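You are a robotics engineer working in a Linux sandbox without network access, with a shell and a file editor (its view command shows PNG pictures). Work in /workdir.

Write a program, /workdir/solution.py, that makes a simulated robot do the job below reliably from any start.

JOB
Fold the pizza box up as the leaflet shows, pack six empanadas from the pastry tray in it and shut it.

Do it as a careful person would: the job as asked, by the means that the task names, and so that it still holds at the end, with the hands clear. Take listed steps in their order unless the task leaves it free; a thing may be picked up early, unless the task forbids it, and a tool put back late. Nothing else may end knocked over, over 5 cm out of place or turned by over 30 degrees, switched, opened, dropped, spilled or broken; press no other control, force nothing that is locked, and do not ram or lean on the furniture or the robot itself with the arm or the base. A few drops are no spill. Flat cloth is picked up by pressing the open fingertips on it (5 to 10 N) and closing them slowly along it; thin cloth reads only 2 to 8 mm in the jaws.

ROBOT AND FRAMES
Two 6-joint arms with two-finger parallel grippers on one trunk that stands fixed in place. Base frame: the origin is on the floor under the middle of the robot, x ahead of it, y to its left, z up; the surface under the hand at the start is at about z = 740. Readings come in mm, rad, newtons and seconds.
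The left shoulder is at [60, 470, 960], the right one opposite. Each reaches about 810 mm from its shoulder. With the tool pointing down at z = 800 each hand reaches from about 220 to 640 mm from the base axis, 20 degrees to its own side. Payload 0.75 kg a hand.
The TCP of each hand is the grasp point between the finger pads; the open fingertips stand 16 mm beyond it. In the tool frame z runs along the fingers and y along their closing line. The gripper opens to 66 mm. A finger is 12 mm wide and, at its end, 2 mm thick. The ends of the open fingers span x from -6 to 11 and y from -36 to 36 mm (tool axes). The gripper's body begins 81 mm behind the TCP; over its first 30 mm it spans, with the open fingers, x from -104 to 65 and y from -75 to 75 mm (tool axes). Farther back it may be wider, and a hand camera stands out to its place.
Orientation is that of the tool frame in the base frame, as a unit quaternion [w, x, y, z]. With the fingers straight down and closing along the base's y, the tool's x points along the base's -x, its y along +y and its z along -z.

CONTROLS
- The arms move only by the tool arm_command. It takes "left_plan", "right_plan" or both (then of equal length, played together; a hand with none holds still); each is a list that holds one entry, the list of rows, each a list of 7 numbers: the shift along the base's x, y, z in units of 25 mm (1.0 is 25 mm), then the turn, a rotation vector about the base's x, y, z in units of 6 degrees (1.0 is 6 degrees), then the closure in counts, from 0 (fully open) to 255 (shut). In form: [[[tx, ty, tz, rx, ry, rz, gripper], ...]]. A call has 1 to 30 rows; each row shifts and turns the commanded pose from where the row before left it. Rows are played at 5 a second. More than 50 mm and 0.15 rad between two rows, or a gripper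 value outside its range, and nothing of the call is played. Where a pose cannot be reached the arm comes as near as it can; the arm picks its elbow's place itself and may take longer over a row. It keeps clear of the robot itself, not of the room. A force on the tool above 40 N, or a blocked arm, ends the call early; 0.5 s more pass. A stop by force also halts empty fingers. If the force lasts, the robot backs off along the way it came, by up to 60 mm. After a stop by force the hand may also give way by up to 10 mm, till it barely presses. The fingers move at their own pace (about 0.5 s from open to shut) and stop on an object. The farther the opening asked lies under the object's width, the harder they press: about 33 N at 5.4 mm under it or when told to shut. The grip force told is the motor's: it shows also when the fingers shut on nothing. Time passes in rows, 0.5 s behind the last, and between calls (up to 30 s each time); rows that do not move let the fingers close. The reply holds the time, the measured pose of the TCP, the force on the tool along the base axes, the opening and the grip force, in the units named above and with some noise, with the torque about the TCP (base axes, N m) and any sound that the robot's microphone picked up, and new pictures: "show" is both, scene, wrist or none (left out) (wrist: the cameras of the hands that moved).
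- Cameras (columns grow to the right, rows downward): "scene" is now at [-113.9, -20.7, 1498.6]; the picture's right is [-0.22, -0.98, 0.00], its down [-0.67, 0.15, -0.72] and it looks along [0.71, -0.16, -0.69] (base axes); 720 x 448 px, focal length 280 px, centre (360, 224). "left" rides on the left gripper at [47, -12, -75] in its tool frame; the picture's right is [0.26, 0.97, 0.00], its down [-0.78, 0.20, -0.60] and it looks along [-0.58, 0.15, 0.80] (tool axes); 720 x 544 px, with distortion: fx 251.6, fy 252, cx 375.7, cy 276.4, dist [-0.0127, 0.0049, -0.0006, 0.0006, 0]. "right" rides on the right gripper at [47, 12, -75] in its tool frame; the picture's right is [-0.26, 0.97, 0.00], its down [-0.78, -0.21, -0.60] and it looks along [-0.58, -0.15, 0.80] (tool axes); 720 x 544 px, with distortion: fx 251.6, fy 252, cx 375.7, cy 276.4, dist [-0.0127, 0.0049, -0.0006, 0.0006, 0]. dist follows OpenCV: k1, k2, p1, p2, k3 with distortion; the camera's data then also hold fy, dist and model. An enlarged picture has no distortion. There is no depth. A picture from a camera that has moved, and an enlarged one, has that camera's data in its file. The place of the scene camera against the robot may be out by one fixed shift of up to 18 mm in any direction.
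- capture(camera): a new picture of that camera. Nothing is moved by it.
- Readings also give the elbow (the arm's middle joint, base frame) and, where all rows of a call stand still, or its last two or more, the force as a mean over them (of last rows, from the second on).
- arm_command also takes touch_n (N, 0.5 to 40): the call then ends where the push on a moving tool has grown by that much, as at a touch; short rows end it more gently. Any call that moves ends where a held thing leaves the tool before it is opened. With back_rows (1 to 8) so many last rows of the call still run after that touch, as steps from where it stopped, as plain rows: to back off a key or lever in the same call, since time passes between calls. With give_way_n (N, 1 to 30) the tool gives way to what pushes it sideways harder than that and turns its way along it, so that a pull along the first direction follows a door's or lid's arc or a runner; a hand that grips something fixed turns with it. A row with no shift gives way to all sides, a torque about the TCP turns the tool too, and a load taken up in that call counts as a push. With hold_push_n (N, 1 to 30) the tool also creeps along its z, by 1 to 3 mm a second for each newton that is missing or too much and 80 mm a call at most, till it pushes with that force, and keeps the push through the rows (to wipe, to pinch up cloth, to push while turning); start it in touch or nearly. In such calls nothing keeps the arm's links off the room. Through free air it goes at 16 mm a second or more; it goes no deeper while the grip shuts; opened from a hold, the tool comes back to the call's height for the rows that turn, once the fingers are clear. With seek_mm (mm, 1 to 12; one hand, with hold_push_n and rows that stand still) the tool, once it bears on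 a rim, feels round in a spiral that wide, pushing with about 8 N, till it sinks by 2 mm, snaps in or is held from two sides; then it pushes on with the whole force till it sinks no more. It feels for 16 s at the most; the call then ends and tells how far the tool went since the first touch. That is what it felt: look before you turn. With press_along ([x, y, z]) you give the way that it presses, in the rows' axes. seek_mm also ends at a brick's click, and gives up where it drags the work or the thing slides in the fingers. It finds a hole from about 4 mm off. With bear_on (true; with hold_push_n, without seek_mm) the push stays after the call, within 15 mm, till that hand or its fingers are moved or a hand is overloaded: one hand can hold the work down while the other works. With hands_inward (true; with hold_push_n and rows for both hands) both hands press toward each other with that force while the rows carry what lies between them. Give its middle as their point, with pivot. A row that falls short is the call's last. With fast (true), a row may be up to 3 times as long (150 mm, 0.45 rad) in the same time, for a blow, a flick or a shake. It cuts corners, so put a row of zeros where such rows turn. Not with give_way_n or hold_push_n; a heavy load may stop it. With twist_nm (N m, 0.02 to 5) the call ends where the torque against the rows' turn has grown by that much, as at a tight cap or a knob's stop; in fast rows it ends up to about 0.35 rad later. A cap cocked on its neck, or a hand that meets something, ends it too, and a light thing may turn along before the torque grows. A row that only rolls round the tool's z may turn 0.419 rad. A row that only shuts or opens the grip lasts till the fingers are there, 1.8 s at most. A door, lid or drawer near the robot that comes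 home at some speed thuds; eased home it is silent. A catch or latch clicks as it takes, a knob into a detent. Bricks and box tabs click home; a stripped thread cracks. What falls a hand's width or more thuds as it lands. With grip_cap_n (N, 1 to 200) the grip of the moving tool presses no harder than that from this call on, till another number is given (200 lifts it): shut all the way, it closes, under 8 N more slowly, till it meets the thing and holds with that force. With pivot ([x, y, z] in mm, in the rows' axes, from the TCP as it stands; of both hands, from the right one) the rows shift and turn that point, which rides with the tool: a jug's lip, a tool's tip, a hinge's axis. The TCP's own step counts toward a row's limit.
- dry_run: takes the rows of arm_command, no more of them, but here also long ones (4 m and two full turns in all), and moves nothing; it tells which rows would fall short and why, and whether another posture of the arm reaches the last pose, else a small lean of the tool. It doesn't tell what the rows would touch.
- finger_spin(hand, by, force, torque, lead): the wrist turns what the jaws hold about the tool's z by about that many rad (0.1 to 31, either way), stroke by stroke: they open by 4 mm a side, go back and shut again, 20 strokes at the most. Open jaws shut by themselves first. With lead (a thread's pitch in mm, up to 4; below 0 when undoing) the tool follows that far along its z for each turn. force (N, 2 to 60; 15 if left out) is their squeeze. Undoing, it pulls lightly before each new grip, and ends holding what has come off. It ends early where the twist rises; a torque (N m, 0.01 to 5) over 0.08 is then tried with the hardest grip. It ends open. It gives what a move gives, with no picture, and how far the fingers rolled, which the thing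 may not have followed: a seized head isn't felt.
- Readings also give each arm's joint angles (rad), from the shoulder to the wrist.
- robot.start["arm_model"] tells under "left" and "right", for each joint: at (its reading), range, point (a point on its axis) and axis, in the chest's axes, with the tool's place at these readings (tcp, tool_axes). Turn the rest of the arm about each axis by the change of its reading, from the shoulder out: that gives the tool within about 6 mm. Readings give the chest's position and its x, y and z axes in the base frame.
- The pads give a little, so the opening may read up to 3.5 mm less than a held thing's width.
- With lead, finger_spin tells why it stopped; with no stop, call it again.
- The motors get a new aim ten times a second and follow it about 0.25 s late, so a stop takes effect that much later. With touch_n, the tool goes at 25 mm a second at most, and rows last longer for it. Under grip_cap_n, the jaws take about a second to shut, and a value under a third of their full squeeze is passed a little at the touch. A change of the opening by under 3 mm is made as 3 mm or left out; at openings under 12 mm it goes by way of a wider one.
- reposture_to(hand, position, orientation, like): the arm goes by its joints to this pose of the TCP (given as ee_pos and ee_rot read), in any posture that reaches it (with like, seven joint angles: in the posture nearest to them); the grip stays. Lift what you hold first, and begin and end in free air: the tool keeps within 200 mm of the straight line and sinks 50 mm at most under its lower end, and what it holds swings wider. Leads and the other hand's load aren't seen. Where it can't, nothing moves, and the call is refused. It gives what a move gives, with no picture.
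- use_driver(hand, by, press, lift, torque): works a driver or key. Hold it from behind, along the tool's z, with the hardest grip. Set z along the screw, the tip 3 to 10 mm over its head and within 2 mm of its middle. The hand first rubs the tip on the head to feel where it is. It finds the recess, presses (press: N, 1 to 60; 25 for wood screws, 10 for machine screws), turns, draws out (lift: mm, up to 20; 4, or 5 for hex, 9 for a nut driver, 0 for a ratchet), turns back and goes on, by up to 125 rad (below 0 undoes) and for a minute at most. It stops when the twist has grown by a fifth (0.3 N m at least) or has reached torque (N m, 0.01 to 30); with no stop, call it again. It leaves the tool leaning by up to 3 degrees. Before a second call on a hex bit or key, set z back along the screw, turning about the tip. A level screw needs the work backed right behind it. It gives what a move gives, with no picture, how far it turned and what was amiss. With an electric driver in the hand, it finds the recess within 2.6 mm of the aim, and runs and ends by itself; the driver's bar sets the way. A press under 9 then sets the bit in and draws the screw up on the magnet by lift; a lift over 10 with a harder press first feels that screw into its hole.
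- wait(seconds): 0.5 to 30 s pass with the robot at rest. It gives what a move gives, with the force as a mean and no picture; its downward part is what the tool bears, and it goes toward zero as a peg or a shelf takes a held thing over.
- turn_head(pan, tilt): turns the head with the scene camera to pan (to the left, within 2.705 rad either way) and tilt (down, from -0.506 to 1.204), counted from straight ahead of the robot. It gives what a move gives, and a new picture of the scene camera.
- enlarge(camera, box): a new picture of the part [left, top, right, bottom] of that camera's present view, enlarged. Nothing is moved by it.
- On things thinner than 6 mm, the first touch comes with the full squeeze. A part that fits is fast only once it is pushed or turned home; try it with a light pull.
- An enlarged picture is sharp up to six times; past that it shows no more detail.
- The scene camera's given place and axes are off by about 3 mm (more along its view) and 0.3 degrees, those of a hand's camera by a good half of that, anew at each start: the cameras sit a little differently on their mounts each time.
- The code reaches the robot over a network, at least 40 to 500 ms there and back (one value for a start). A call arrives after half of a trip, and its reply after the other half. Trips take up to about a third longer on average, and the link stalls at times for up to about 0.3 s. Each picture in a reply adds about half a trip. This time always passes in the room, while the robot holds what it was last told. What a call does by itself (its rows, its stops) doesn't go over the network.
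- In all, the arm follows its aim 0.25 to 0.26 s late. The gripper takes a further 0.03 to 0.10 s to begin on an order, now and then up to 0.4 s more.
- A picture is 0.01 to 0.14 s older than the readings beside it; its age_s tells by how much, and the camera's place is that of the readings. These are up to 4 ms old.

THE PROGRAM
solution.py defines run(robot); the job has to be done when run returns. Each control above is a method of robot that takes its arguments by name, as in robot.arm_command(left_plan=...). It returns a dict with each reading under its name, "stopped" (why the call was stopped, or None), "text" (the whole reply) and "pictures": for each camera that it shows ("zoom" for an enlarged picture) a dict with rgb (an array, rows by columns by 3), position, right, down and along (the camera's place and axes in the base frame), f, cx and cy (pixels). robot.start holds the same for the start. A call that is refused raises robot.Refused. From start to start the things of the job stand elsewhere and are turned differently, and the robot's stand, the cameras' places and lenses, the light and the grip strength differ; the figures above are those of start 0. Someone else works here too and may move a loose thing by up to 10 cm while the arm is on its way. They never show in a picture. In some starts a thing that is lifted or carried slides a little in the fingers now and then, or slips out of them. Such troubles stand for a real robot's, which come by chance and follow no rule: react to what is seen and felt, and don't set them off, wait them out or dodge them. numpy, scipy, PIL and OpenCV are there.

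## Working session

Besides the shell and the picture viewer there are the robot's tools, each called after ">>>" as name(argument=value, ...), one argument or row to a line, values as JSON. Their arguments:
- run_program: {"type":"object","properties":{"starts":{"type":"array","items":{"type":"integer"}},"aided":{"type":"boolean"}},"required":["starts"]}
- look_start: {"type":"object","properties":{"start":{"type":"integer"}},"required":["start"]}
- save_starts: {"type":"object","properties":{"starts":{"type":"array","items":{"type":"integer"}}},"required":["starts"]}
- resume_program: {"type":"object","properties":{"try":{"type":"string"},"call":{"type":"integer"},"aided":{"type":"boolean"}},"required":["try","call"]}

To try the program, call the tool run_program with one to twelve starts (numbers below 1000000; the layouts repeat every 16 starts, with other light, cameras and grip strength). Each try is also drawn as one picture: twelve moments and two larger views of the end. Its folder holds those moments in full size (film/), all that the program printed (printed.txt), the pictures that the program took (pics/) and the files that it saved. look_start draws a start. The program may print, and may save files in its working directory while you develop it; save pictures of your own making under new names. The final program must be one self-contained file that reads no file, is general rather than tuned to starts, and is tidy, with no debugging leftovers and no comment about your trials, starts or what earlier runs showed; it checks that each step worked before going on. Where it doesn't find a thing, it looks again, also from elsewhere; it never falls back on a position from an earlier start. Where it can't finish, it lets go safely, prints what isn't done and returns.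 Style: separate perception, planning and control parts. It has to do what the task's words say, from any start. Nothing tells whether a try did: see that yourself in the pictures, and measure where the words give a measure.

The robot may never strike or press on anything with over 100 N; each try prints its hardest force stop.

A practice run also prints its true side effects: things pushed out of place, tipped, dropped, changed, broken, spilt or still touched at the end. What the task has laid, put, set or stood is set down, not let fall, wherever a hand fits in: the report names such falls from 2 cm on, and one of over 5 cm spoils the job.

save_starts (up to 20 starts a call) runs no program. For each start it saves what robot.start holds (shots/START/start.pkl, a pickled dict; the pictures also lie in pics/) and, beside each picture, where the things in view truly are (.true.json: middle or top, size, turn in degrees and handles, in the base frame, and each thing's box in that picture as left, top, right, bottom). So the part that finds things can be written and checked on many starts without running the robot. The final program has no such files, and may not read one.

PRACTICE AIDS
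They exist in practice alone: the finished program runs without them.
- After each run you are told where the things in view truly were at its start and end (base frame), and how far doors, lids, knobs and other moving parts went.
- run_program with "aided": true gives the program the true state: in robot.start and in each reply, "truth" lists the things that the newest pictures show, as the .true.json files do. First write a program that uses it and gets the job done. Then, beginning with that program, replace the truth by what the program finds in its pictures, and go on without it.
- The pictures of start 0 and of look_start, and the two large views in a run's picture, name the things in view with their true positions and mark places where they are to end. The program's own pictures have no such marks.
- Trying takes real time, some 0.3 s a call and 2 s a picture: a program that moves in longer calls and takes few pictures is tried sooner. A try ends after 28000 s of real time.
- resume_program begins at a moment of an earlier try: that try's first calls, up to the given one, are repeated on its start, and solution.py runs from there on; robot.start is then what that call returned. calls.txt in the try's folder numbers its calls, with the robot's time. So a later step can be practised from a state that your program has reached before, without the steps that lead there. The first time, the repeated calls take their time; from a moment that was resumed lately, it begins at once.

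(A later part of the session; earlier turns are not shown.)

```bash
cd /workdir; cat src/50_arm.py src/60_plan.py
```

```text
# =============================================================================
# Arm control
# =============================================================================

SIDES = {"left": -1, "right": 1}
OPEN, TIP = 66.0, 16.0
LINKS = np.array([[0, 0, 0], [0, 0, 0], [59.55, 0, 300], [0, 0, 300], [0, 0, 0], [0, 0, 199.7]])
ROLLS = (True, False, False, True, False, True)
LOWEST = np.array([-3.01, -1.77, 0.08, -3.01, 0.0, -3.01])
HIGHEST = np.array([3.01, 1.18, 3.06, 3.01, 2.15, 3.01])
FRICTION = np.radians([0.17, 0.3, 0.42, 0.16, 0.2, 0.2])     # by which the joints trail
LOADED_FRICTION = np.radians([0, 0.75, 0, 0, 0, 0])
SAG = np.radians([0, 1.15, 0.35, 0.35, 0.25, 0])
STIFFNESS = np.array([180.0, 205, 230, 70, 120, 30])          # N m / rad

Pose = namedtuple("Pose", "point axes gap wrench", defaults=(np.zeros(6),))
Shot = namedtuple("Shot", "view joints place axes")     # with the camera's place on the hand


def tip_pose(tip, axes, gap, force=(0, 0, 0), finger=0, asked=None):
    """The pose that has a fingertip (finger +1 or -1; 0: between them) push at a point."""
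    lever = axes @ [0, finger * gap / 2, TIP]
    return Pose(tip - lever, axes, gap if asked is None else asked,
                np.r_[force, np.cross(lever, force) / 1000])


def shifted(pose, shift, gap=None):
    return Pose(pose.point + shift, pose.axes, pose.gap if gap is None else gap)


def shoulder(hand):
    return np.array([60.0, -470.0 * SIDES[hand], 960.0])


def forward(hand, joints):
    """TCP, tool axes, Jacobian and the share of the arm's weight that each joint bears."""
    point, axes, places, spins = shoulder(hand), np.eye(3), [], []
    for angle, link, roll in zip(np.degrees(joints), LINKS, ROLLS):
        point = point + axes @ link
        places.append(point)
        spins.append(SIDES[hand] * axes[:, 2] if roll else axes[:, 1])
        axes = axes @ (rz(SIDES[hand] * angle) if roll else ry(angle))
    places, spins = np.array(places), np.array(spins)
    weight = np.zeros(6)
    for centre, count, mass in (((places[1] + places[2]) / 2, 2, 0.8),
                                ((places[2] + places[3]) / 2, 3, 0.6),
                                (places[3], 3, 0.4), (places[3] + 100 * axes[:, 2], 6, 0.8)):
        lever = centre - places[:count]
        weight[:count] += mass * (spins[:count, 1] * lever[:, 0] - spins[:count, 0] * lever[:, 1])
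    jacobian = np.vstack([np.cross(spins, point - places).T, spins.T])
    return point, axes, jacobian, weight / [1, 700, 450, 60, 60, 30]


def inverse(hand, point, axes):
    """The joint angles that bring the TCP to a pose with elbow up and wrist bent down, or None."""
    wrist = point - LINKS[5, 2] * axes[:, 2] - shoulder(hand)
    upper, lower, offset = norm(LINKS[2]), LINKS[3, 2], np.arctan2(LINKS[2, 0], LINKS[2, 2])
    cosine = (wrist @ wrist - upper ** 2 - lower ** 2) / (2 * upper * lower)
    if abs(cosine) > 1:
        return None
    bend, heading = np.arccos(cosine), np.arctan2(wrist[1], wrist[0])
    pitch = (np.arctan2(norm(wrist[:2]), wrist[2])
             - np.arctan2(lower * np.sin(bend), upper + lower * np.cos(bend)))
    rest = (rz(np.degrees(heading)) @ ry(np.degrees(pitch + bend))).T @ axes
    side = SIDES[hand]
    joints = np.array([side * heading, pitch - offset, bend + offset,
                       side * np.arctan2(rest[1, 2], rest[0, 2]),
                       np.arccos(np.clip(rest[2, 2], -1, 1)),
                       side * np.arctan2(rest[2, 1], -rest[2, 0])])
    return joints if (joints > LOWEST).all() and (joints < HIGHEST).all() else None


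class Calibration:
    """What a hand's readings are out by, as learnt from the places that its camera saw from."""

    SPREAD = np.r_[np.radians([1, 1, 1, 3, 3, 3]),              # zero points of the joints
                   np.radians([0.1, 0.3, 1, 0.3, 0.3, 0.1]),    # their give under the arm's weight
                   12, 12, 4,                                   # place of the shoulder
                   1.5, 1.5, 2.5]                               # place of the camera on the hand

    def __init__(self, hand):
        self.hand, self.samples = hand, []
        self.values, self.nearby = np.zeros(len(self.SPREAD)), np.zeros(3)

    @property
    def base(self):
        return self.values[12:15]

    @property
    def mount(self):
        return self.values[15:]

    def offsets(self, weight):
        return self.values[:6] + self.values[6:12] * weight

    def true(self, joints):
        point, axes, _, _ = forward(self.hand, joints + self.offsets(forward(self.hand, joints)[3]))
        return point + self.base + self.nearby, axes

    def solve(self, pose):
        """The readings at which the hand truly has a pose, or None."""
        joints = inverse(self.hand, pose.point - self.base - self.nearby, pose.axes)
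        return None if joints is None else joints - self.offsets(forward(self.hand, joints)[3])

    def camera(self, shot):
        """A hand's picture, with its camera where it truly was as far as is known."""
        point, axes = self.true(shot.joints)
        view = copy.copy(shot.view)
        view.position, view.axes = point + axes @ (self.mount + shot.place), axes @ shot.axes
        return view

    def learn(self, sightings):
        """Takes in pairs of a hand's picture and the view that it turned out to be."""
        for shot, seen in sightings:
            axes = seen.axes @ shot.axes.T
            self.samples.append((shot.joints, forward(self.hand, shot.joints)[3],
                                 seen.position - axes @ shot.place, axes))
        scale, miss = np.array([1, 1, 1, 200, 200, 200]) / 0.7, np.zeros(6)
        for width in (60, 25, 10, 6, 4):
            normal, right = np.diag(self.SPREAD ** -2), -self.values / self.SPREAD ** 2
            for joints, weight, point, axes in self.samples[:7] + self.samples[7:][-25:]:
                tcp, tool, jacobian, _ = forward(self.hand, joints + self.offsets(weight))
                miss = np.r_[point - tcp - self.base - tool @ self.mount, rotvec(axes @ tool.T)]
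                slope = scale[:, None] * np.c_[jacobian, jacobian * weight, np.eye(6, 3),
                                               np.eye(6, 3) @ tool]
                trust = 1 / (1 + (norm(scale * miss) / width) ** 2)
                normal += trust * slope.T @ slope
                right += trust * slope.T @ (scale * miss)
            self.values = self.values + np.linalg.solve(normal, right)
        self.nearby = 0.7 * np.clip(miss[:3], -3, 3) * (len(sightings) == 1)

    def shift(self, shift):
        self.values[12:15] += shift
        self.samples = [(q, weight, point + shift, axes) for q, weight, point, axes in self.samples]


class Link:
    """The robot, with its newest readings and the number of clicks that it has heard."""

    def __init__(self, robot):
        self.robot, self.readings, self.clicks = robot, robot.start, 0

    def call(self, name, **arguments):
        reply = getattr(self.robot, name)(**arguments)
        if "right_ee_pos" in reply:
            self.readings = reply
        self.clicks += sum(line.count("click") for line in reply["text"].splitlines()
                           if "heard" in line)
        return reply

    def wait(self, seconds):
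        self.call("wait", seconds=seconds)


class Arm:
    """Moves a soft arm to true poses, allowing for its sag, its friction and the push asked for."""

    def __init__(self, link, hand):
        self.link, self.hand, self.model = link, hand, Calibration(hand)
        self.heading = np.zeros(6)
        self.restart(OPEN)
        self.command = forward(hand, self.joints - SAG * forward(hand, self.joints)[3])[:2]

    def restart(self, gap):
        """Takes up from the measured pose, as the robot does after a stop."""
        self.command, self.joints = self.read_pose(), self.read_joints()
        self.goal = Pose(*self.model.true(self.joints), gap)
        self.bias, self.load = (np.zeros(3), np.eye(3)), np.zeros(6)

    def read(self, name):
        return np.array(self.link.readings[f"{self.hand}_{name}"], float)

    def read_pose(self):
        return self.read("ee_pos"), Rotation.from_quat(np.roll(self.read("ee_rot"), -1)).as_matrix()

    def read_joints(self):
        joints = np.delete(self.read("joint angles"), 2)
        point, _, jacobian, _ = forward(self.hand, joints)
        slope = jacobian[:3]
        return joints + np.linalg.solve(slope.T @ slope + 1e4 * np.eye(6),
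                                        slope.T @ (self.read("ee_pos") - point))

    @property
    def gap(self):
        return float(self.read("finger_gap"))

    @property
    def pose(self):
        return Pose(*self.model.true(self.read_joints()), self.gap)

    def fingertip(self, finger=0):
        point, axes, gap, _ = self.pose
        return point + axes @ [0, finger * gap / 2, TIP]

    def shoot(self):
        view = View(self.link.call("capture", camera=self.hand)["pictures"][self.hand])
        point, axes = self.read_pose()
        return Shot(view, self.read_joints(), (view.position - point) @ axes, axes.T @ view.axes)

    def view(self):
        return self.model.camera(self.shoot())

    def learn(self, sightings):
        self.model.learn(sightings)
        self.goal = Pose(*self.model.true(self.joints), *self.goal[2:])

    def solve(self, pose):
        joints = self.model.solve(pose)
        if joints is None:
            raise Blocked(f"the {self.hand} hand cannot reach {pose.point.round()}")
        return joints

    def rows(self, joints, gap, wrench, pace):
        """Rows that take the command on to where the joints come to rest at these readings."""
        _, _, jacobian, weight = forward(self.hand, joints)
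        load = jacobian.T @ (wrench / [1000, 1000, 1000, 1, 1, 1]) / STIFFNESS
        change = joints + load - self.joints - self.load
        self.heading = np.clip(self.heading + change / np.radians(0.08), -1, 1)
        self.joints, self.load = joints, load
        lag = FRICTION + LOADED_FRICTION * abs(weight - load * STIFFNESS / 7.3)
        point, axes, _, _ = forward(self.hand, joints + lag * self.heading - SAG * weight + load)
        point, axes = point - self.bias[0], axes @ self.bias[1].T
        shift, turn = point - self.command[0], np.degrees(rotvec(axes @ self.command[1].T))
        self.command = point, axes
        count = int(max(norm(shift) / 48, norm(turn) / 8.4) / pace) + 1
        closure = np.clip(255 * (1 - gap / OPEN), 0, 255)
        return [np.r_[shift / 25 / count, turn / 6 / count, closure].round(5).tolist()] * count

    def play(self, steps, hold, options):
        """Plays (joints, pose) steps. Gives how many were made and why it stopped, if it did."""
        rows, made = [], []
        for i, (joints, pose) in enumerate(steps):
            rows += self.rows(joints, pose.gap, pose.wrench, 3 if options.get("fast") else 1)
            made += [i] * (len(rows) - len(made))
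            self.goal = pose
        rows += [[0.0] * 6 + rows[-1][6:]] * hold
        made += [len(steps) - 1] * hold
        for first in range(0, len(rows), 30):
            reply = self.link.call("arm_command", **options,
                                   **{f"{self.hand}_plan": [rows[first:first + 30]]})
            stop = reply["stopped"] or "".join(re.findall("out of reach.*", reply["text"]))
            if stop:
                row = re.search(r"row (\d+)", stop)
                index = made[min(first + int(row[1]) - 1 if row else first, len(made) - 1)]
                self.restart(steps[index][1].gap)
                return index, stop
        return len(steps), None

    def line(self, poses, step, turn):
        """Steps along straight lines through the poses."""
        steps, start = [], self.goal
        for pose in poses:
            shift, spin = pose.point - start.point, rotvec(pose.axes @ start.axes.T)
            wrench = pose.wrench - start.wrench
            count = max(1, norm(shift) / step, np.degrees(norm(spin)) / turn, norm(wrench[:3]) / 8)
            for t in np.linspace(0, 1, int(np.ceil(count)) + 1)[1:]:
                between = Pose(start.point + t * shift, rotation(t * spin) @ start.axes,
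                               start.gap + t * (pose.gap - start.gap), start.wrench + t * wrench)
                steps.append((self.solve(between), between))
            start = pose
        return steps

    def attempt(self, *poses, step=25, turn=6, hold=1, **options):
        """Goes through the poses until anything stops the hand. Tells whether it came through."""
        return self.play(self.line(poses, step, turn), hold, options)[1] is None

    def follow(self, steps, hold, options):
        """Plays steps, going on where a thing has left the grip or a pose is just out of reach."""
        for _ in range(5):
            made, stop = self.play(steps, hold, options)
            if stop is None:
                return
            if "out of reach" in stop and norm(steps[made][1].point - self.goal.point) < 12:
                made += 1
            elif "held thing" not in stop:
                break
            steps = steps[made:]
            if not steps:
                return
        raise Blocked(f"the {self.hand} hand was stopped")

    def push(self, *poses, step=25, turn=6, hold=1, **options):
        """Goes through the poses in touch with the work, whether or not it stays in the grip."""
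        self.follow(self.line(poses, step, turn), hold, options)

    def move(self, *poses, **options):
        """Goes through the poses in free air, and notes what the arm then is off by."""
        self.push(*poses, **options)
        self.note_bias()

    def note_bias(self):
        point, axes, _, _ = forward(self.hand, self.read_joints())
        wanted_point, wanted_axes, _, _ = forward(self.hand, self.joints)
        self.nudge(wanted_point - point, wanted_axes.T @ axes)

    def nudge(self, shift, turn=np.eye(3)):
        self.bias = (self.bias[0] - shift, turn @ self.bias[1])

    def travel(self, pose, hold=1):
        """Goes to a pose by the joints, through free air, and no lower than the way's ends."""
        start, end = self.joints, self.solve(pose)
        floor = min(self.goal.point[2], pose.point[2])
        count = int(max(abs(end - start) @ [18, 18, 14, 3, 5, 0], abs(end - start).sum() * 5,
                        abs(end - start).max() * 8)) + 1
        steps = []
        for t in np.linspace(0, 1, count + 1)[1:]:
            joints = start + t * (end - start)
            slope = forward(self.hand, joints)[2][:3, :3]
            lack = max(0, floor - self.model.true(joints)[0][2])
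            joints[:3] += np.linalg.solve(slope.T @ slope + 900 * np.eye(3), slope[2] * lack)
            steps.append((joints, Pose(*self.model.true(joints), pose.gap)))
        self.follow(steps, hold, {})
        self.note_bias()

    def rise(self, height, gap=None):
        """Goes straight up till the TCP is at least this high over the table."""
< truncated lines 317-330 >
...ox frame, and turns.
VIEWPOINTS = {
    "right": [((-60, -120, 240), 5, 5, 0), ((-30, -100, 115), 10, -10, 100),
              ((-80, -120, 110), 30, 20, 35), ((-30, 95, 120), 0, 30, 10),
              ((40, 60, 120), -30, -20, -35), ((20, -20, 130), 25, -20, -80),
              ((60, -190, 125), 15, 0, -85)],
    "left": [((-40, 250, 145), -20, 10, -40), ((-80, 170, 125), -25, 0, -50),
             ((-5, 295, 235), -55, -15, -100), ((10, 155, 140), -40, -15, -120),
             ((0, 230, 150), -50, 20, -125), ((-10, 225, 220), -15, -25, -200),
             ((-30, 265, 130), -15, -20, -180)]}


def viewpoints(hand, box):
    origin = np.array([np.clip(box["x"], 370, 440), box["y"], TABLE])
    return [Pose(origin + place, rx(a) @ ry(b) @ rz(c) @ DOWN, OPEN)
            for place, a, b, c in VIEWPOINTS[hand]]


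def stands(room, tray):
    """Where the box should stand for each part of the work: in reach, clear of leaflet and tray."""
    edge = float(tray[:, 1].min())
    return {"far side": (min(420, room - 202), min(-340, edge - 245)),
            "near side": (min(445, room - 134), min(-340, edge - 245)),
            "far ears": (min(410, room - 206), min(-370, edge - 245)),
            "wall top": (392, min(-305, edge - 245)),
            "front wall": (400, min(-262, edge - 188)),
            "lid": (min(425, room - 138), -335),
            "packing": (405, min(-215, edge - 138))}


def drift(before, after):
    """How far the front or the lid of the box lies from where it lay."""
    return max(norm(after.at(0, y, 0) - before.at(0, y, 0)) for y in (110, -290))


def plan_drag(box, stand, reach, turn):
    """The spot of the card for a fingertip to drag next, and the box as it should then stand;
    None if it stands within reach of its place and is turned by less than turn."""
    away = norm(box.origin[:2] - stand)
    if abs(box["yaw"]) > turn and away < 60 + 10 * abs(box["yaw"]):
        side = -1 if box.at(-98, -345, 0)[0] > 315 else 1
        turned = box.changed({"yaw": box["yaw"] - np.clip(1.6 * box["yaw"], -16, 16)})
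        x, y, _ = turned.origin + box.at(0, 60, 0) - turned.at(0, 60, 0)
        return (98 * side, -345), turned.changed({"x": x, "y": y})
    if away > reach:
        x, y = box.origin[:2] + (stand - box.origin[:2]) * (1.05 + 3 / away)
        return (0, -75), box.changed({"x": x, "y": y})
    return None


def drag_pose(box, spot, height, push=0):
    return tip_pose(box.at(*spot, CARD + height), ry(6) @ rz(90) @ DOWN, 0, -push * UP)


class Hinge:
    """Hand poses in the upright plane across a crease: x runs inward from it, and z up."""

    def __init__(self, box, x, y, heading, finger, tilt=0):
        self.origin, self.axes = box.at(x, y, 0), box.axes @ rz(heading)
        self.tilted, self.finger = box.axes @ ry(tilt) @ rz(heading), finger

    def pose(self, x, z, roll, gap, force=(0, 0), asked=None, outer=False):
        """Has the inner (or outer) fingertip at x, z, with the hand leaning inward by roll."""
        axes = self.tilted @ ry(roll) @ rz(-90 * self.finger) @ DOWN
        return tip_pose(self.origin + self.axes @ [x, 0, z], axes, gap,
                        self.axes @ [force[0], 0, force[1]],
                        -self.finger if outer else self.finger, asked)

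    def local(self, point):
        return ((point - self.origin) @ self.axes)[[0, 2]]


# A crease that is folded by strokes: where the hand works on it, the panel's length, which finger
# is the inner one, the angle to rest at, the angle to fold to, and for how long it is held there.
Crease = namedtuple("Crease", "panel x y heading length finger goal aim hold inset")
FAR_SIDE = Crease("far side", SIDE_X, 60, 180, SIDE, 1, 82, 145, 15, 42)
NEAR_SIDE = Crease("near side", -SIDE_X, 45, 0, SIDE, -1, 82, 145, 15, 42)
WALL_TOP = Crease("wall top", 0, TOP_Y, -90, TOP + INNER, -1, 43, 90, 4, 42)
FAR_WING = Crease("far wing", WING_X, -330, 180, WING, -1, 90, 158, 12, 46)
NEAR_WING = Crease("near wing", -WING_X, -330, 0, WING, 1, 90, 158, 12, 46)
LID_FLAP = Crease("flap", 0, FLAP_Y, 90, FLAP, 1, 52, 104, 8, 46)


class Stroke:
    """One finger holds the card down inside a crease and the other bears on the panel's edge;
    the hand then rolls about the first fingertip, which lifts the edge, and the jaws fold it over.
    """

    PUSH, ROLL = 21.0, 45

    def __init__(self, box, crease, aim):
        self.hinge = Hinge(box, crease.x, crease.y, crease.heading, crease.finger)
        self.length, self.aim, self.level = crease.length, aim, CARD + 1.5
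        self.angle = float(np.clip(box[crease.panel], 0, 88))
        self.roll = -2.8 if self.angle < 8 else -1.0
        self.inset = min(crease.inset, 62 - self.span(0, self.angle, self.roll))
        slack = 4 if self.angle < 30 else 6
        self.gap = min(OPEN, self.span(self.inset, self.angle, self.roll) + slack)

    def span(self, inset, angle, roll):
        """The opening at which the outer finger meets the panel's edge."""
        return (inset * cos(roll) + self.length * cos(angle - roll)
                + CARD / 2 * (sin(angle - roll) - sin(roll)))

    def lifted(self, roll):
        """The panel's angle after the hand has rolled this far with the edge stuck to the pad."""
        rise = self.length * sin(self.angle - self.roll) + self.inset * (sin(roll) - sin(self.roll))
        return roll + np.degrees(np.arcsin(min(rise / self.length, 0.985)))

    def above(self, height, roll=None, gap=None, push=0):
        return self.hinge.pose(self.inset, self.level + height, self.roll if roll is None else roll,
                               self.gap if gap is None else gap, (0, -push))

    def hover(self):
        return self.above(HOVER, 0, OPEN)

    def folding(self, angle, roll, squeeze):
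        """Holds the panel at an angle, asking for an opening that is too small by squeeze."""
        if angle - roll <= 90:
            gap = self.span(self.inset, angle, roll)
            return self.hinge.pose(self.inset, self.level, roll, gap, (0, -self.PUSH),
                                   max(0, gap - squeeze))
        lever = self.inset * sin(roll) / sin(angle - roll)
        gap = self.inset * cos(roll) + lever * cos(angle - roll) + 0.5
        push = self.PUSH * np.interp(angle, [135, 160], [1, 0.6])
        inner = self.hinge.pose(self.inset, self.level, roll, gap, (0, -push), max(0, gap - squeeze))
        outer = self.hinge.pose(0, 0, roll, gap, (0, 250 / lever * cos(angle)), outer=True)
        return inner._replace(wrench=inner.wrench + outer.wrench)

    def grip(self):
        return self.folding(self.angle, self.roll, 6 if self.angle < 50 else 2)

    def fold(self):
        """The poses of the fold, and the angle and roll at its end."""
        last = self.ROLL
        while last > 20 and self.lifted(last) > self.aim:
            last -= 1
        rolls = np.linspace(self.roll, last, 13)[1:]
        firm = 12 if self.angle < 30 else 8
        angles = np.array([self.lifted(roll) for roll in rolls])
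        if angles[-1] - last > 52:
            angles += (min(self.aim, last + 90) - angles[-1]) * np.linspace(0, 1, 12) ** 3
        squeezes = np.where(angles - rolls < 65, np.interp(rolls, [18, 45], [firm, 4]), 3)
        poses = [self.folding(*values) for values in zip(angles, rolls, squeezes)]
        end = angles[-1]
        if last + 89 <= end < self.aim and self.inset > 28:
            poses += [self.folding(angle, last, 3) for angle in np.linspace(end, self.aim, 4)[1:]]
            end = self.aim
        return poses, end, last

    def release(self, end, last):
        roll = last - (20 if end < 100 else 35)
        angle = max(end - 25, 0) if end < 50 else 0.55 * end
        gap = min(OPEN, self.span(self.inset, angle, roll) + 10)
        return [self.folding(min(end, last + 90), last, 2), self.folding(angle, roll, 0),
                self.above(0, roll, gap, 0.6 * self.PUSH), self.above(0, roll, gap),
                self.above(8, roll, gap), self.above(8, min(roll, 10), min(OPEN, gap + 8))]


def ear_pose(box, ear, angle, height, gap, push=0):
    """The fingers astride an ear that is turned in by this angle."""
    side, end = 1 if "far" in ear else -1, 1 if "front" in ear else -1
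    axes = box.axes @ ry(side * (90 - box[PANELS[ear].parent])) @ rz(side * end * angle)
    tip = box.at(side * SIDE_X, end * EAR_Y, CARD / 2) + axes @ [0, 34 * end, height]
    return tip_pose(tip, axes @ rz(-90 * side * end) @ DOWN, gap, -push * UP)


def front_hinge(box, along, finger=-1, tilt=0):
    return Hinge(box, along, WALL_Y, -90, finger, tilt)


def left_hinge(box):
    return front_hinge(box, -64, 1, -13)


def right_hinge(box):
    return front_hinge(box, 70, -1, 8)


def strip_pose(box, wall, top, inner, push=0, reach=31, clear=0):
    """The left hand's outer finger against the outside of wall top and inner wall."""
    total = wall + top + inner
    root = np.array([0, CARD / 2]) + WALL * swing(wall) + TOP * swing(wall + top)
    if total > 54:
        spot = root + (reach - TOP) * swing(total) + (CARD / 2 + clear) * swing(total - 90)
    else:
        edge = root + INNER * swing(total) + CARD / 2 * swing(total - 90)
        spot = edge - (TOP + INNER - reach) * swing(54) + clear * swing(-36)
    return left_hinge(box).pose(
        *spot, np.interp(total, [60, 140, 180], [-36, -40, -45]),
        np.interp(total, [130, 165], [OPEN, 8]), push * swing(total + 90), outer=True)


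def side_wall_pose(box, gap, back=0, push=0):
    """The left hand astride the near side wall, to hold the box down."""
    axes = box.axes @ rx(-33) @ rz(-90) @ DOWN
    return tip_pose(box.at(-SIDE_X, 50, 30) - back * axes[:, 2], axes, gap, -push * UP)


def wing_pose(box, angle, gap, back=0):
    """The right hand astride the near wing, with lid and back wall raised by this angle."""
    axes = box.axes @ rx(-0.42 * angle) @ ry(7) @ rz(90) @ DOWN
    spot = box.at(0, -WALL_Y, CARD / 2) + box.axes @ rx(-angle) @ [3 - WING_X, -WALL - 150, 24]
    return Pose(spot - (8 + back) * axes[:, 2], axes, gap)


def on_lid(wall, lid, reach):
    """The point (Y, z) of the lid that lies this far from its crease."""
    return np.array([-WALL_Y, CARD / 2]) + WALL * swing(wall) + reach * swing(wall + lid)


def behind_pose(box, spot, lean=45, push=0):
    """The shut right hand, coming from behind the box, with its tip at a point (Y, z)."""
    return tip_pose(box.at(0, *spot), box.axes @ rx(lean) @ rz(90) @ DOWN, 0, -push * UP)


def lid_pose(box, wall, lid, reach, push=0, clear=0):
    """The right hand's tip on the outside of the lid."""
    spot = on_lid(wall, lid, reach) + (2 + clear) * swing(wall + lid - 90)
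    return behind_pose(box, spot, np.interp(wall + lid, [60, 150], [45, 30]), push)


AJAR = 68


def tuck_pose(box, flap, depth=28, clear=0, push=0):
    """The shut left hand's slanted side against the flap's edge, with the lid ajar."""
    y, z = on_lid(90, AJAR, LID) + FLAP * swing(90 + AJAR + flap)
    tip = box.at(-40, y + 3.5 + clear - depth * np.tan(np.radians(10)), z - depth)
    return tip_pose(tip, box.axes @ rx(-30) @ DOWN, 0, box.axes @ [0, -push, 0])


SLOTS = [(x, y) for y in (-60, -2, 56) for x in (52, -52)]
BODY = np.array(list(itertools.product((-104, 65), (-75, 75), (-81, -111))), float)
TIPS = np.array(list(itertools.product((-6, 11), (-31, 31), (TIP,))), float)
CARRY, OVER_WALL = 44.0, 62.0


def grip_pose(empanada, spin, lean, tilt):
    """The fingers astride an empanada, their tips just clear of what it lies on."""
    axes = rz(empanada.yaw + spin) @ ry(lean) @ rx(tilt) @ DOWN
    height = empanada.floor + 3.5 - 0.06 * abs(tilt) - (TIPS @ axes[2]).min()
    point = np.array([*empanada.centre, height])
    return Pose(point - np.array([*axes[:2, 2], 0]) * (height - empanada.floor - 12) / -axes[2, 2],
                axes, OPEN - abs(tilt) / 2)


def allowed(arm, pose, height, room):
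    """The joints for a pose if the arm has it to spare and the hand's body is clear, else None."""
    body = pose.point + BODY @ pose.axes.T
    if body[:, 2].min() < TABLE + height or (body[:, 0] > room + 0.45 * (body[:, 2] - TABLE)).any():
        return None
    joints = arm.model.solve(pose)
    if joints is None or joints[2] < 0.68 or joints[4] < 0.2 or abs(joints[[3, 5]]).max() > 2.8:
        return None
    point, axes, _, _ = forward(arm.hand, joints)
    away, aside = np.degrees(np.arcsin([-axes[0, 2], abs(axes[1, 2])]))
    plate = np.interp(away, [-30, 0, 8, 24], [300, 255, 231, 215]) + aside * (0.4 if away > 0 else 0)
    return joints if point[0] + 8 * axes[0, 2] > plate else None


def plan_carry(arm, source, target, height, room):
    """The easiest pair of grip poses, with its cost, for taking an empanada to a place; or None."""
    best = None
    for lean, tilt in itertools.product(range(-36, 37, 4), range(-18, 19, 6)):
        effort = abs(lean) + 3.5 * abs(tilt)
        if best and effort > best[0]:
            continue
        ends = [[(pose, joints) for pose in (grip_pose(thing, spin, lean, tilt) for spin in (0, 180))
                 if (joints := allowed(arm, pose, floor, room)) is not None]
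                for thing, floor in ((source, 42), (target, height))]
        for (pick, a), (place, b) in itertools.product(*ends):
            cost = effort + 5 * abs(a - b).sum() + 3 * (abs(a[5]) + abs(b[5]))
            if np.degrees(norm(rotvec(pick.axes @ place.axes.T))) < 150 > np.degrees(abs(a[5] - b[5])):
                best = min(best or (np.inf,), (cost, pick, place), key=lambda plan: plan[0])
    return best


def carry_path(box, pick, place):
    """From pick to over place, low down except where the way crosses one of the box's walls."""
    spin, way = rotvec(place.axes @ pick.axes.T), place.point - pick.point
    poses = [shifted(pick, CARRY * UP, 0)]
    for t in np.linspace(0, 1, int(norm(way) / 25) + 2)[1:]:
        x, y, _ = box.local(pick.point + t * way)
        outside = max(abs(x) - SIDE_X, abs(y) - WALL_Y)
        lift = np.interp(abs(outside), [65, 90], [OVER_WALL, CARRY])
        poses.append(Pose(pick.point + t * way + lift * UP, rotation(t * spin) @ pick.axes, 0))
    return poses


def free_spots(tray, others):
    """Places on the tray with room for an empanada and the fingers, nearest the right arm first."""
    spots = []
    for side in (tray[1] - tray[0], tray[2] - tray[1]):
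        yaw = float(np.degrees(np.arctan2(side[1], side[0])))
        axes = rz(yaw)[:2, :2]
        low, high = (tray @ axes).min(axis=0) + [60, 48], (tray @ axes).max(axis=0) - [60, 48]
        for spot in itertools.product(*np.linspace(low, high, 9).T):
            centre = axes @ spot
            if not any(cv2.rotatedRectangleIntersection((tuple(centre), (108, 88), yaw),
                                                        (tuple(e.centre), (95, 47), e.yaw))[0]
                       for e in others):
                spots.append(Empanada(centre, yaw))
    return sorted(spots, key=lambda spot: norm(spot.centre - shoulder("right")[:2]))
```

```bash
cd /workdir; cat src/70_job.py
```

```text
# =============================================================================
# Job
# =============================================================================

EARS = ("near front ear", "near back ear", "far back ear", "far front ear")
LOCKED = dict.fromkeys(("far side", "near side", "far front ear", "near front ear",
                        "front wall", "wall top", "inner wall"), 90.0)


def about(angle, reach, step=3.0):
    return angle + np.arange(-reach, reach + 0.1, step)


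class Job:
    """The steps of the work. Each looks, acts, and looks again to see whether it is done."""

    def __init__(self, robot):
        self.link = Link(robot)
        self.left, self.right = Arm(self.link, "left"), Arm(self.link, "right")
        self.camera = SceneCamera(self.link)
        self.box = self.tray = self.room = None

    def steps(self):
        return [("finding the box, the tray and the leaflet", self.survey),
                ("folding the side walls up", self.fold_sides),
                ("turning the ears in", self.fold_ears),
                ("folding the front wall up and over", self.fold_front),
                ("locking the tabs", self.lock_tabs),
                ("folding the wings and the flap", self.fold_lid),
                ("raising the back wall", self.raise_back),
                ("packing six empanadas", self.pack),
                ("shutting the lid", self.shut)]

    # ---- looking ------------------------------------------------------------

    def look(self, arm=None, *folds):
        """Brings the box model up to date; the hand's camera, if used, also corrects its arm."""
        for attempt in range(3):
            if attempt:
                self.park()
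                arm = None
            scene = self.camera.enlarge(np.vstack(self.box.outlines()), 45 + 60 * attempt)
            shot = arm and arm.shoot()
            wrist = arm and arm.model.camera(shot)
            box, seen = track(self.box, scene, wrist, folds)
            if agreement(box, scene) > 0.45:
                if arm and agreement(box, seen) > 0.5 and norm(seen.position - wrist.position) < 8:
                    arm.learn([(shot, seen)])
                moved, self.box = drift(self.box, box), box
                return moved
        raise Failure("the box cannot be made out")

    def calibrate(self, arm):
        """Learns what an arm's readings are out by from its camera's views of the box."""
        shots = []
        for _ in range(2):
            for pose in viewpoints(arm.hand, self.box):
                if arm.model.solve(pose) is not None:
                    arm.travel(pose, hold=2)
                    shot = arm.shoot()
                    self.look()
                    shots.append((shot, self.box))
            for doubt in (6, 3, 1.5):
                views = [(shot, box, align(box, arm.model.camera(shot), doubt)) for shot, box in shots]
                arm.model.samples = []
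                arm.learn([(shot, seen) for shot, box, seen in views if agreement(box, seen) > 0.6])
            if len(arm.model.samples) >= 5:
                return
        raise Failure(f"the {arm.hand} hand's camera does not make out the box")

    def look_at_tray(self):
        for attempt in range(3):
            if attempt:
                self.park()
            tray = find_tray(self.camera.enlarge(TRAY_SIDE, 100 * attempt))
            if tray is not None:
                self.tray = tray
                return
        raise Failure("the tray with the empanadas cannot be made out")

    def survey(self):
        self.park()
        for pan, tilt in ((-0.2, 0.85), (-0.45, 0.95), (0.05, 0.75)):
            view = self.camera.turn(pan, tilt)
            self.box = self.camera.calibrate(slide(Box(420.0, -300.0, 0.0), view, 300, 180)[0])
            if agreement(self.box, self.camera.show(self.box)) > 0.6:
                break
            self.camera.error[:] = 0
        else:
            raise Failure("the flat box cannot be made out")
        self.calibrate(self.right)
        shift = np.r_[-self.right.model.base[:2], 0]
        self.right.model.shift(shift)
        self.camera.error[:3] += shift
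        self.park()
        self.look()
        self.room = find_room(self.camera.enlarge(FAR_SIDE_OF_TABLE, 0), self.box)
        self.look_at_tray()

    # ---- moving about -------------------------------------------------------

    def park(self, *arms):
        for arm in arms or (self.left, self.right):
            if norm(arm.goal.point - PARKED[arm.hand].point) > 40:
                arm.rise(130)
                arm.travel(PARKED[arm.hand])

    def let_go(self):
        for arm in (self.right, self.left):
            with suppress(Failure, self.link.robot.Refused):
                if arm.goal.point[2] < TABLE + 130:
                    arm.attempt(shifted(arm.goal, 0, min(OPEN, arm.gap + 14)), hold=3)
                    arm.rise(130)

    def insist(self, attempt, tries, trouble):
        """Repeats an attempt till it tells that its aim is reached; backs off where it is blocked."""
        for count in range(tries):
            try:
                if attempt(count):
                    return
            except Blocked:
                self.let_go()
                self.look()
        raise Failure(trouble)

    def misplaced(self, stand, reach, turn):
        return plan_drag(self.box, stands(self.room, self.tray)[stand], reach, turn)

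    def place(self, stand, reach=9, turn=3.0):
        """Drags the box with a fingertip till it stands square at its place for some work."""
        arm = self.right

        def drag(count):
            ease = 1 + max(0, count - 3) / 5
            way = self.misplaced(stand, reach * ease, turn * ease)
            if way is None:
                return True
            box, (spot, goal) = self.box, way
            arm.travel(drag_pose(box, spot, 70))
            if self.look() < 10:
                arm.move(drag_pose(box, spot, 12))
                arm.push(drag_pose(box, spot, 1), drag_pose(box, spot, 0, 8), step=5, hold=0)
                arm.push(drag_pose(goal, spot, 0, 8), drag_pose(goal, spot, 1),
                         drag_pose(goal, spot, 70), step=10)
                self.box = box.changed({name: (box[name] + goal[name]) / 2 for name in PLACE})
                self.look()
            return False

        self.insist(drag, 14, "the box cannot be dragged into place")

    # ---- folding ------------------------------------------------------------

    def land(self, stroke):
        """Sets the inner fingertip on the card, feeling for its level and mending any miss."""
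        arm, hinge = self.right, stroke.hinge
        arm.travel(stroke.above(HOVER))
        arm.move(stroke.above(14))
        for _ in range(3):
            arm.push(stroke.above(3), stroke.above(-0.5), stroke.above(-0.5, push=9), step=4)
            x, stroke.level = hinge.local(arm.fingertip(hinge.finger))
            if abs(x - stroke.inset) < 2:
                return
            arm.nudge(0.8 * (stroke.inset - x) * hinge.axes[:, 0])
            arm.push(stroke.above(14), hold=0)

    def stroke(self, crease, aim, squeeze):
        """Makes one stroke, gripping lightly till the outer fingertip is off the table."""
        arm, stroke = self.right, Stroke(self.box, crease, aim)
        self.land(stroke)
        going = (arm.attempt(stroke.above(0, push=stroke.PUSH), stroke.grip(), hold=4, grip_cap_n=8)
                 and arm.attempt(stroke.fold()[0][0]))
        x, _ = stroke.hinge.local(arm.fingertip(crease.finger))
        stroke.inset = min(stroke.inset, x + 1.5)
        poses, end, roll = stroke.fold()
        if going and arm.attempt(poses[0], *poses, grip_cap_n=squeeze if stroke.angle < 30 else 12):
            self.link.wait(crease.hold if end >= aim - 1 else 1.5)
            with suppress(Blocked):
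                arm.push(*stroke.release(end, roll), hold=0)
        arm.move(stroke.hover(), hold=2, grip_cap_n=200)
        return end >= aim - 1

    def fold(self, crease, stand):
        """Strokes a panel up till it rests at its goal."""
        aim, complete, squeezes = crease.aim, False, itertools.cycle((17, 20, 15))

        def attempt(_):
            nonlocal aim, complete
            self.right.travel(Stroke(self.box, crease, aim).hover(), hold=2)
            self.look(self.right, {crease.panel: np.arange(-3, 126, 3.0)})
            angle = self.box[crease.panel]
            if angle >= crease.goal:
                return True
            if self.misplaced(stand, 26, 7):
                self.place(stand)
                return False
            if complete and angle > crease.goal - 10:
                aim = min(aim + 6, 168)
            complete = self.stroke(crease, aim, next(squeezes))
            return False

        self.place(stand)
        self.insist(attempt, 18, f"the {crease.panel} does not stay folded")

    def fold_sides(self):
        self.fold(FAR_SIDE, "far side")
        self.fold(NEAR_SIDE, "near side")

    def turn_ear(self, ear, count):
        arm, side = self.right, PANELS[ear].parent
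        if self.misplaced(stand := "far ears" if "far" in ear else "near side", 24, 13):
            self.place(stand)
        arm.travel(ear_pose(self.box, ear, self.box[ear], HOVER, 26), hold=2)
        self.look(arm, {side: about(self.box[side], 12)}, {ear: about(self.box[ear], 24)})
        box, angle, aim = self.box, self.box[ear], min(152 + 4 * count, 164)
        if angle >= 72:
            return True
        arm.move(ear_pose(box, ear, angle, 60, 26))
        arm.move(ear_pose(box, ear, angle, 22, 26))
        arm.push(ear_pose(box, ear, angle, 22, 0), hold=3, grip_cap_n=15)
        arm.push(*(ear_pose(box, ear, a, 22, 0, 4) for a in np.linspace(angle, aim, 16)), turn=8)
        self.link.wait(5)
        arm.push(*(ear_pose(box, ear, a, 22, 0) for a in np.linspace(aim, 0.6 * aim, 6)),
                 ear_pose(box, ear, 0.6 * aim, 22, 22), turn=8, grip_cap_n=200)
        arm.move(ear_pose(box, ear, 0.6 * aim, HOVER, 22), hold=2)
        self.look(arm, {ear: np.arange(-30, 121, 3.0)}, {side: about(box[side], 12)})
        return self.box[ear] >= 72

    def fold_ears(self):
        for ear in EARS:
            self.insist(partial(self.turn_ear, ear), 4, f"the {ear} does not stay in")

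    def raise_front(self):
        """The right hand holds the base down while the left rolls the front wall up and over."""
        left, right = self.left, self.right
        right.travel(right_hinge(self.box).pose(150, 80, 10, 0))
        wall, top = self.box["front wall"], self.box["wall top"]
        left.travel(left_hinge(self.box).pose(-110, 130, -25, OPEN, outer=True))
        left.move(strip_pose(self.box, wall, top, 0, reach=80, clear=8), hold=2)
        if self.look(left) > 12:
            raise Blocked("the box has moved")
        box = self.box
        holder = right_hinge(box)
        right.move(holder.pose(150, 16, 10, 0))
        right.push(holder.pose(150, 3, 10, 0), holder.pose(150, 3, 10, 0, (0, -16)), step=5)
        for reach, clear in ((80, 8), (50, 5), (33, 4)):
            left.move(strip_pose(box, wall, top, 0, reach=reach, clear=clear))
        for angles, push in (((0, top + 6), 0), ((6, 50), 2), ((15, 60), 5), ((28, 62), 5),
                             ((42, 62), 5), ((58, 62), 5), ((72, 62), 5)):
            if angles[0] > wall - 5:
                left.move(strip_pose(box, *angles, 0, push), step=8)
        for way in ((84, 62, 0, 5, 32), (92, 64, 0, 6, 34), (92, 78, 0, 7, 36), (91, 90, 0, 8, 37),
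                    (91, 92, 15, 13, 37)):
            left.push(strip_pose(box, *way), step=8)
        right.push(holder.pose(150, 3, 10, 0), holder.pose(150, 90, 10, 0), hold=0)

    def push_inner_wall(self):
        """The right hand takes over from the left, and squeezes the inner wall to the front wall."""
        left, right = self.left, self.right
        hinge = right_hinge(self.box)
        right.move(hinge.pose(41, 85, 0, 56))
        right.move(hinge.pose(41, 56, 0, 56))
        right.push(*(hinge.pose(x, z, 0, gap, (0, -push)) for x, z, gap, push in (
            (41, 42, 56, 4), (40, 36, 54, 10), (38, 30, 50, 12), (35, 24, 45, 10), (33, 22, 36, 7))),
            step=6)
        left.move(shifted(left.goal, [0, 0, 60]), shifted(left.goal, [0, 120, 110]))
        for x, z, gap, push in ((30, 15, 32, 9), (26, 11, 28, 11), (23, 9, 25, 11)):
            right.push(hinge.pose(x, z, 0, gap, (0, -push), gap - 3), step=6, hold=2)
        right.push(hinge.pose(22, 9, 0, 23, (0, -10), 0), hold=4)
        for roll in (-8, -16, -8, 0) * 3:
            gap = right.gap
            right.push(hinge.pose(gap * cos(roll) - 1.5, 8 - gap * sin(roll), roll, gap, (0, -6), 0),
                       hold=4)
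            if roll == 0 and right.gap < 16:
                break
        right.push(shifted(right.goal, 0, 30), hold=2)
        right.rise(95)

    def fold_front(self):
        def attempt(_):
            self.place("front wall")
            self.raise_front()
            self.push_inner_wall()
            self.box = self.box.changed(LOCKED)
            self.look(None, {"front wall": np.arange(30, 100, 3.0)})
            return self.box["front wall"] > 80

        self.look_at_tray()
        self.fold(WALL_TOP, "wall top")
        self.place("front wall")
        self.park(self.right)
        self.calibrate(self.left)
        self.link.clicks = 0
        self.insist(attempt, 3, "the front wall does not stay up")
        self.park(self.left)

    def lock_tabs(self):
        """Pinches the inner wall upright over its slots and presses it down till both tabs click."""
        arm = self.right

        def attempt(count):
            along = (0, 60, -60)[count % 3]
            arm.travel(front_hinge(self.box, along).pose(20, HOVER, 0, 30), hold=2)
            self.look(arm)
            hinge = front_hinge(self.box, along)
            for height in (HOVER, 18, 6):
                arm.move(hinge.pose(20, height, 0, 30))
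            arm.push(hinge.pose(11, 6, 0, 12, (0, -2), 0), hold=6)
            arm.push(shifted(arm.goal, 0, 30), hold=2)
            arm.rise(HOVER + TIP)
            self.look(arm)
            hinge = front_hinge(self.box, along)
            arm.move(hinge.pose(4, 70, 0, 0), hold=2)
            arm.move(hinge.pose(4, 60, 0, 0))
            for push in (8, 16, 23, 30):
                if self.link.clicks < 2:
                    arm.push(hinge.pose(4, 53, 0, 0, (0, -push)), hold=4)
            arm.push(hinge.pose(4, 53, 0, 0), hinge.pose(4, 90, 0, 0))
            return self.link.clicks >= 2

        self.insist(attempt, 5, "the tabs do not click home")
        self.box = self.box.changed(LOCKED)
        self.look()

    def fold_lid(self):
        for crease in (FAR_WING, NEAR_WING, LID_FLAP):
            self.fold(crease, "lid")

    def raise_back(self):
        """The left hand holds the box while the right lifts the lid by a wing to crease the back."""
        left, right = self.left, self.right

        def attempt(count):
            self.place("packing")
            right.travel(wing_pose(self.box, 0, 26, 80))
            left.travel(side_wall_pose(self.box, 36, 90), hold=2)
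            if self.look(left) > 12:
                return False
            box, start, top = self.box, max(0.0, self.box["back wall"]), 72 + 6 * count
            for back in (45, 0, 0):
                left.move(side_wall_pose(box, 36, back))
            left.push(side_wall_pose(box, 0), hold=5, grip_cap_n=25)
            left.push(side_wall_pose(box, 0, push=10))
            right.move(wing_pose(box, start, 26, 80), wing_pose(box, start, 26, 35))
            right.move(wing_pose(box, start, 26))
            right.push(wing_pose(box, start, 0), hold=5, grip_cap_n=8)
            right.push(*(wing_pose(box, angle, 0) for angle in np.linspace(start, top, 14)), step=12)
            self.link.wait(8)
            right.push(*(wing_pose(box, angle, 0) for angle in np.linspace(top, 26, 8)))
            right.push(wing_pose(box, 26, 26), hold=2, grip_cap_n=200)
            right.move(wing_pose(box, 26, 26, 70))
            left.push(side_wall_pose(box, 0), side_wall_pose(box, 30), hold=3, grip_cap_n=200)
            left.move(side_wall_pose(box, 30, 70))
            self.park(left)
            right.travel(WAITING)
            self.box = box.changed({"back wall": 18.0})
            self.look(None, {"back wall": np.arange(-2, 50, 1.0)}, {"lid": about(0, 3, 1)})
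            return self.box["back wall"] + self.box["lid"] >= 12

        self.look_at_tray()
        self.insist(attempt, 4, "the back wall does not stay raised")

    # ---- packing ------------------------------------------------------------

    def carry(self, arm, empanada, target, height):
        """Takes an empanada to a place, after a closer look at it. Tells whether it got there."""
        _, pick, place = plan_carry(arm, empanada, target, height, self.room)
        arm.travel(shifted(pick, 70 * UP), hold=2)
        found = [e for e in find_empanadas(arm.view(), empanada.centre, 120)
                 if norm(e.centre - empanada.centre) < 35]
        plan = found and plan_carry(arm, found[0]._replace(floor=empanada.floor), target, height,
                                    self.room)
        if not plan:
            return False
        _, pick, place = plan
        arm.travel(shifted(pick, 70 * UP))
        for lift in (38, 8, 0):
            arm.move(shifted(pick, lift * UP))
        if not self.grip(arm, pick) or not arm.attempt(*carry_path(self.box, pick, place)):
            arm.push(shifted(arm.goal, 0, 56), hold=2, grip_cap_n=200)
            arm.rise(95)
            return False
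        arm.note_bias()
        for lift in (25, 8):
            arm.move(shifted(place, lift * UP, 0))
        arm.push(shifted(place, 0.5 * UP, 0))
        arm.push(shifted(place, 0.5 * UP, 56), hold=2, grip_cap_n=200)
        arm.move(shifted(place, 85 * UP, 56))
        return True

    def grip(self, arm, pick):
        """Shuts the fingers too gently to dent pastry. Tells whether they hold an empanada."""
        arm.push(shifted(pick, 0, 0), hold=8, grip_cap_n=4)
        lift = 0
        for _ in range(6):
            gap = arm.gap
            arm.push(shifted(pick, lift * UP, 0))
            if abs(arm.gap - gap) < 0.5:
                if arm.gap < 51 or lift > 3:
                    break
                lift += 2
        return 25 < arm.gap < 54

    def pack_one(self, _):
        left, right = self.left, self.right
        self.park(left)
        right.travel(WAITING)
        self.look()
        box, view = self.box, self.camera.enlarge(np.vstack([TRAY_SIDE, self.box.outlines()[0]]), 0)
        free = [slot for slot in SLOTS
                if warm_share(view, box.at(*slot, 22), box.axes, (25, 10)) < 0.4]
        if not free:
            return True
        tray = find_tray(view)
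        self.tray = self.tray if tray is None else tray
        loose = self.find_loose(view)
        target = Empanada(box.at(*free[0], 0)[:2], box["yaw"], TABLE + CARD)
        for empanada in loose:
            if plan_carry(right, empanada, target, 60, self.room):
                self.carry(right, empanada, target, 60)
                return False
        for empanada, spot in itertools.product(loose, free_spots(self.tray, loose)[::3]):
            if plan_carry(left, empanada, spot, 42, self.room) and \
                    plan_carry(right, spot, target, 60, self.room):
                self.carry(left, empanada, spot, 42)
                return False
        raise Failure("no empanada is in reach")

    def find_loose(self, view):
        """The empanadas outside the box, nearest the right arm first."""
        middle = self.tray.mean(axis=0)
        for attempt in range(2):
            if attempt:
                self.left.travel(Pose(np.r_[np.maximum(middle, [300, 0]), TABLE + 190],
                                      rz(-90) @ DOWN, OPEN), hold=2)
                view = self.left.view()
                self.park(self.left)
            found = [e for e in find_empanadas(view, middle, 350)
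                     if (abs(self.box.local(np.r_[e.centre, TABLE])[:2]) > [SIDE_X, WALL_Y]).any()]
            on_tray = [e for e in found if cv2.pointPolygonTest(self.tray, tuple(e.centre), True) > -25]
            beside = [e._replace(floor=TABLE) for e in found if e.centre[1] < self.tray[:, 1].max()]
            if on_tray or beside:
                return sorted(on_tray or beside, key=lambda e: norm(e.centre - shoulder("right")[:2]))
        raise Failure("no more empanadas can be found")

    def pack(self):
        self.insist(self.pack_one, 26, "not all six empanadas are in the box")

    # ---- shutting -----------------------------------------------------------

    def bring_lid_over(self):
        """The right hand's tip gets behind the lid and swings it over till it is ajar."""
        arm, box = self.right, self.box
        wall, lid = box["back wall"], box["lid"]
        if wall + lid < 45:
            end = on_lid(wall, lid, LID)
            arm.travel(behind_pose(box, end + [-60, 108]))
            arm.move(behind_pose(box, end + [-42, 8]))
            arm.move(behind_pose(box, [end[0] + 15, max(end[1] - 47, 12)]))
            corners = [(wall - 10, lid), (30, 8), (60, 12), (90, 12), (90, 40), (90, AJAR)]
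        else:
            arm.travel(shifted(lid_pose(box, wall, lid, 188, clear=40), 50 * UP))
            arm.move(lid_pose(box, wall, lid, 188, clear=40), lid_pose(box, wall, lid, 188, clear=8))
            corners = [(wall, lid), (90, min(lid, AJAR)), (90, AJAR)]
        angles = np.vstack([np.linspace(a, b, 5)[1:] for a, b in zip(corners, corners[1:])])
        arm.push(*(lid_pose(box, *pair, 188) for pair in angles), step=15)
        arm.move(*(lid_pose(box, 90, AJAR, reach) for reach in (160, 130, 110)), step=10)
        self.box = box.changed({"back wall": 90.0, "lid": float(AJAR)})

    def tuck_and_press(self):
        """The left hand guides the flap inside the front wall while the right presses the lid home."""
        left, right = self.left, self.right
        left.travel(tuck_pose(self.box, self.box["flap"], -20, 45), hold=2)
        self.look(left, {"lid": about(AJAR, 8, 1)}, {"flap": about(self.box["flap"], 21)})
        box, flap = self.box, self.box["flap"]
        for clear in (25, 8, 2):
            left.move(tuck_pose(box, flap, clear=clear))
        for angle in (70, 80, 90, 100, 106):
            if angle > flap:
                left.push(tuck_pose(box, angle, push=min(5, (angle - 50) / 6)), step=4)
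        for lid, push in ((72, 3), (76, 5), (80, 6), (83, 6)):
            right.push(lid_pose(box, 90, lid, 110, push), step=4)
        left.move(shifted(left.goal, box.axes @ [0, 12, 4]), shifted(left.goal, box.axes @ [0, 70, 70]))
        right.push(lid_pose(box, 90, 90, 110, 5), lid_pose(box, 90, 90, 110, 9), step=5, hold=3)
        right.push(lid_pose(box, 90, 90, 110), lid_pose(box, 90, 80, 110), lid_pose(box, 90, 40, 110))

    def look_at_lid(self):
        self.park()
        self.link.wait(5)
        self.box = self.box.changed({"back wall": 90.0, "lid": 90.0})
        self.look(None, {"back wall": np.arange(14, 95, 4.0), "lid": np.arange(-4, 97, 2.0)})
        return self.box["back wall"] > 83 and self.box["back wall"] + self.box["lid"] > 175

    def shut(self):
        def attempt(_):
            with suppress(Blocked):
                self.bring_lid_over()
                self.tuck_and_press()
            self.let_go()
            return self.look_at_lid()

        self.insist(attempt, 4, "the lid does not stay shut")


def run(robot):
    job = Job(robot)
    steps = job.steps()
    for index, (_, step) in enumerate(steps):
        try:
            step()
        except (Failure, robot.Refused) as trouble:
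            job.let_go()
            print(f"Stopped, as {trouble}. Not done:", "; ".join(name for name, _ in steps[index:]))
            return
    print("The box is folded, holds six empanadas and is shut.")
```

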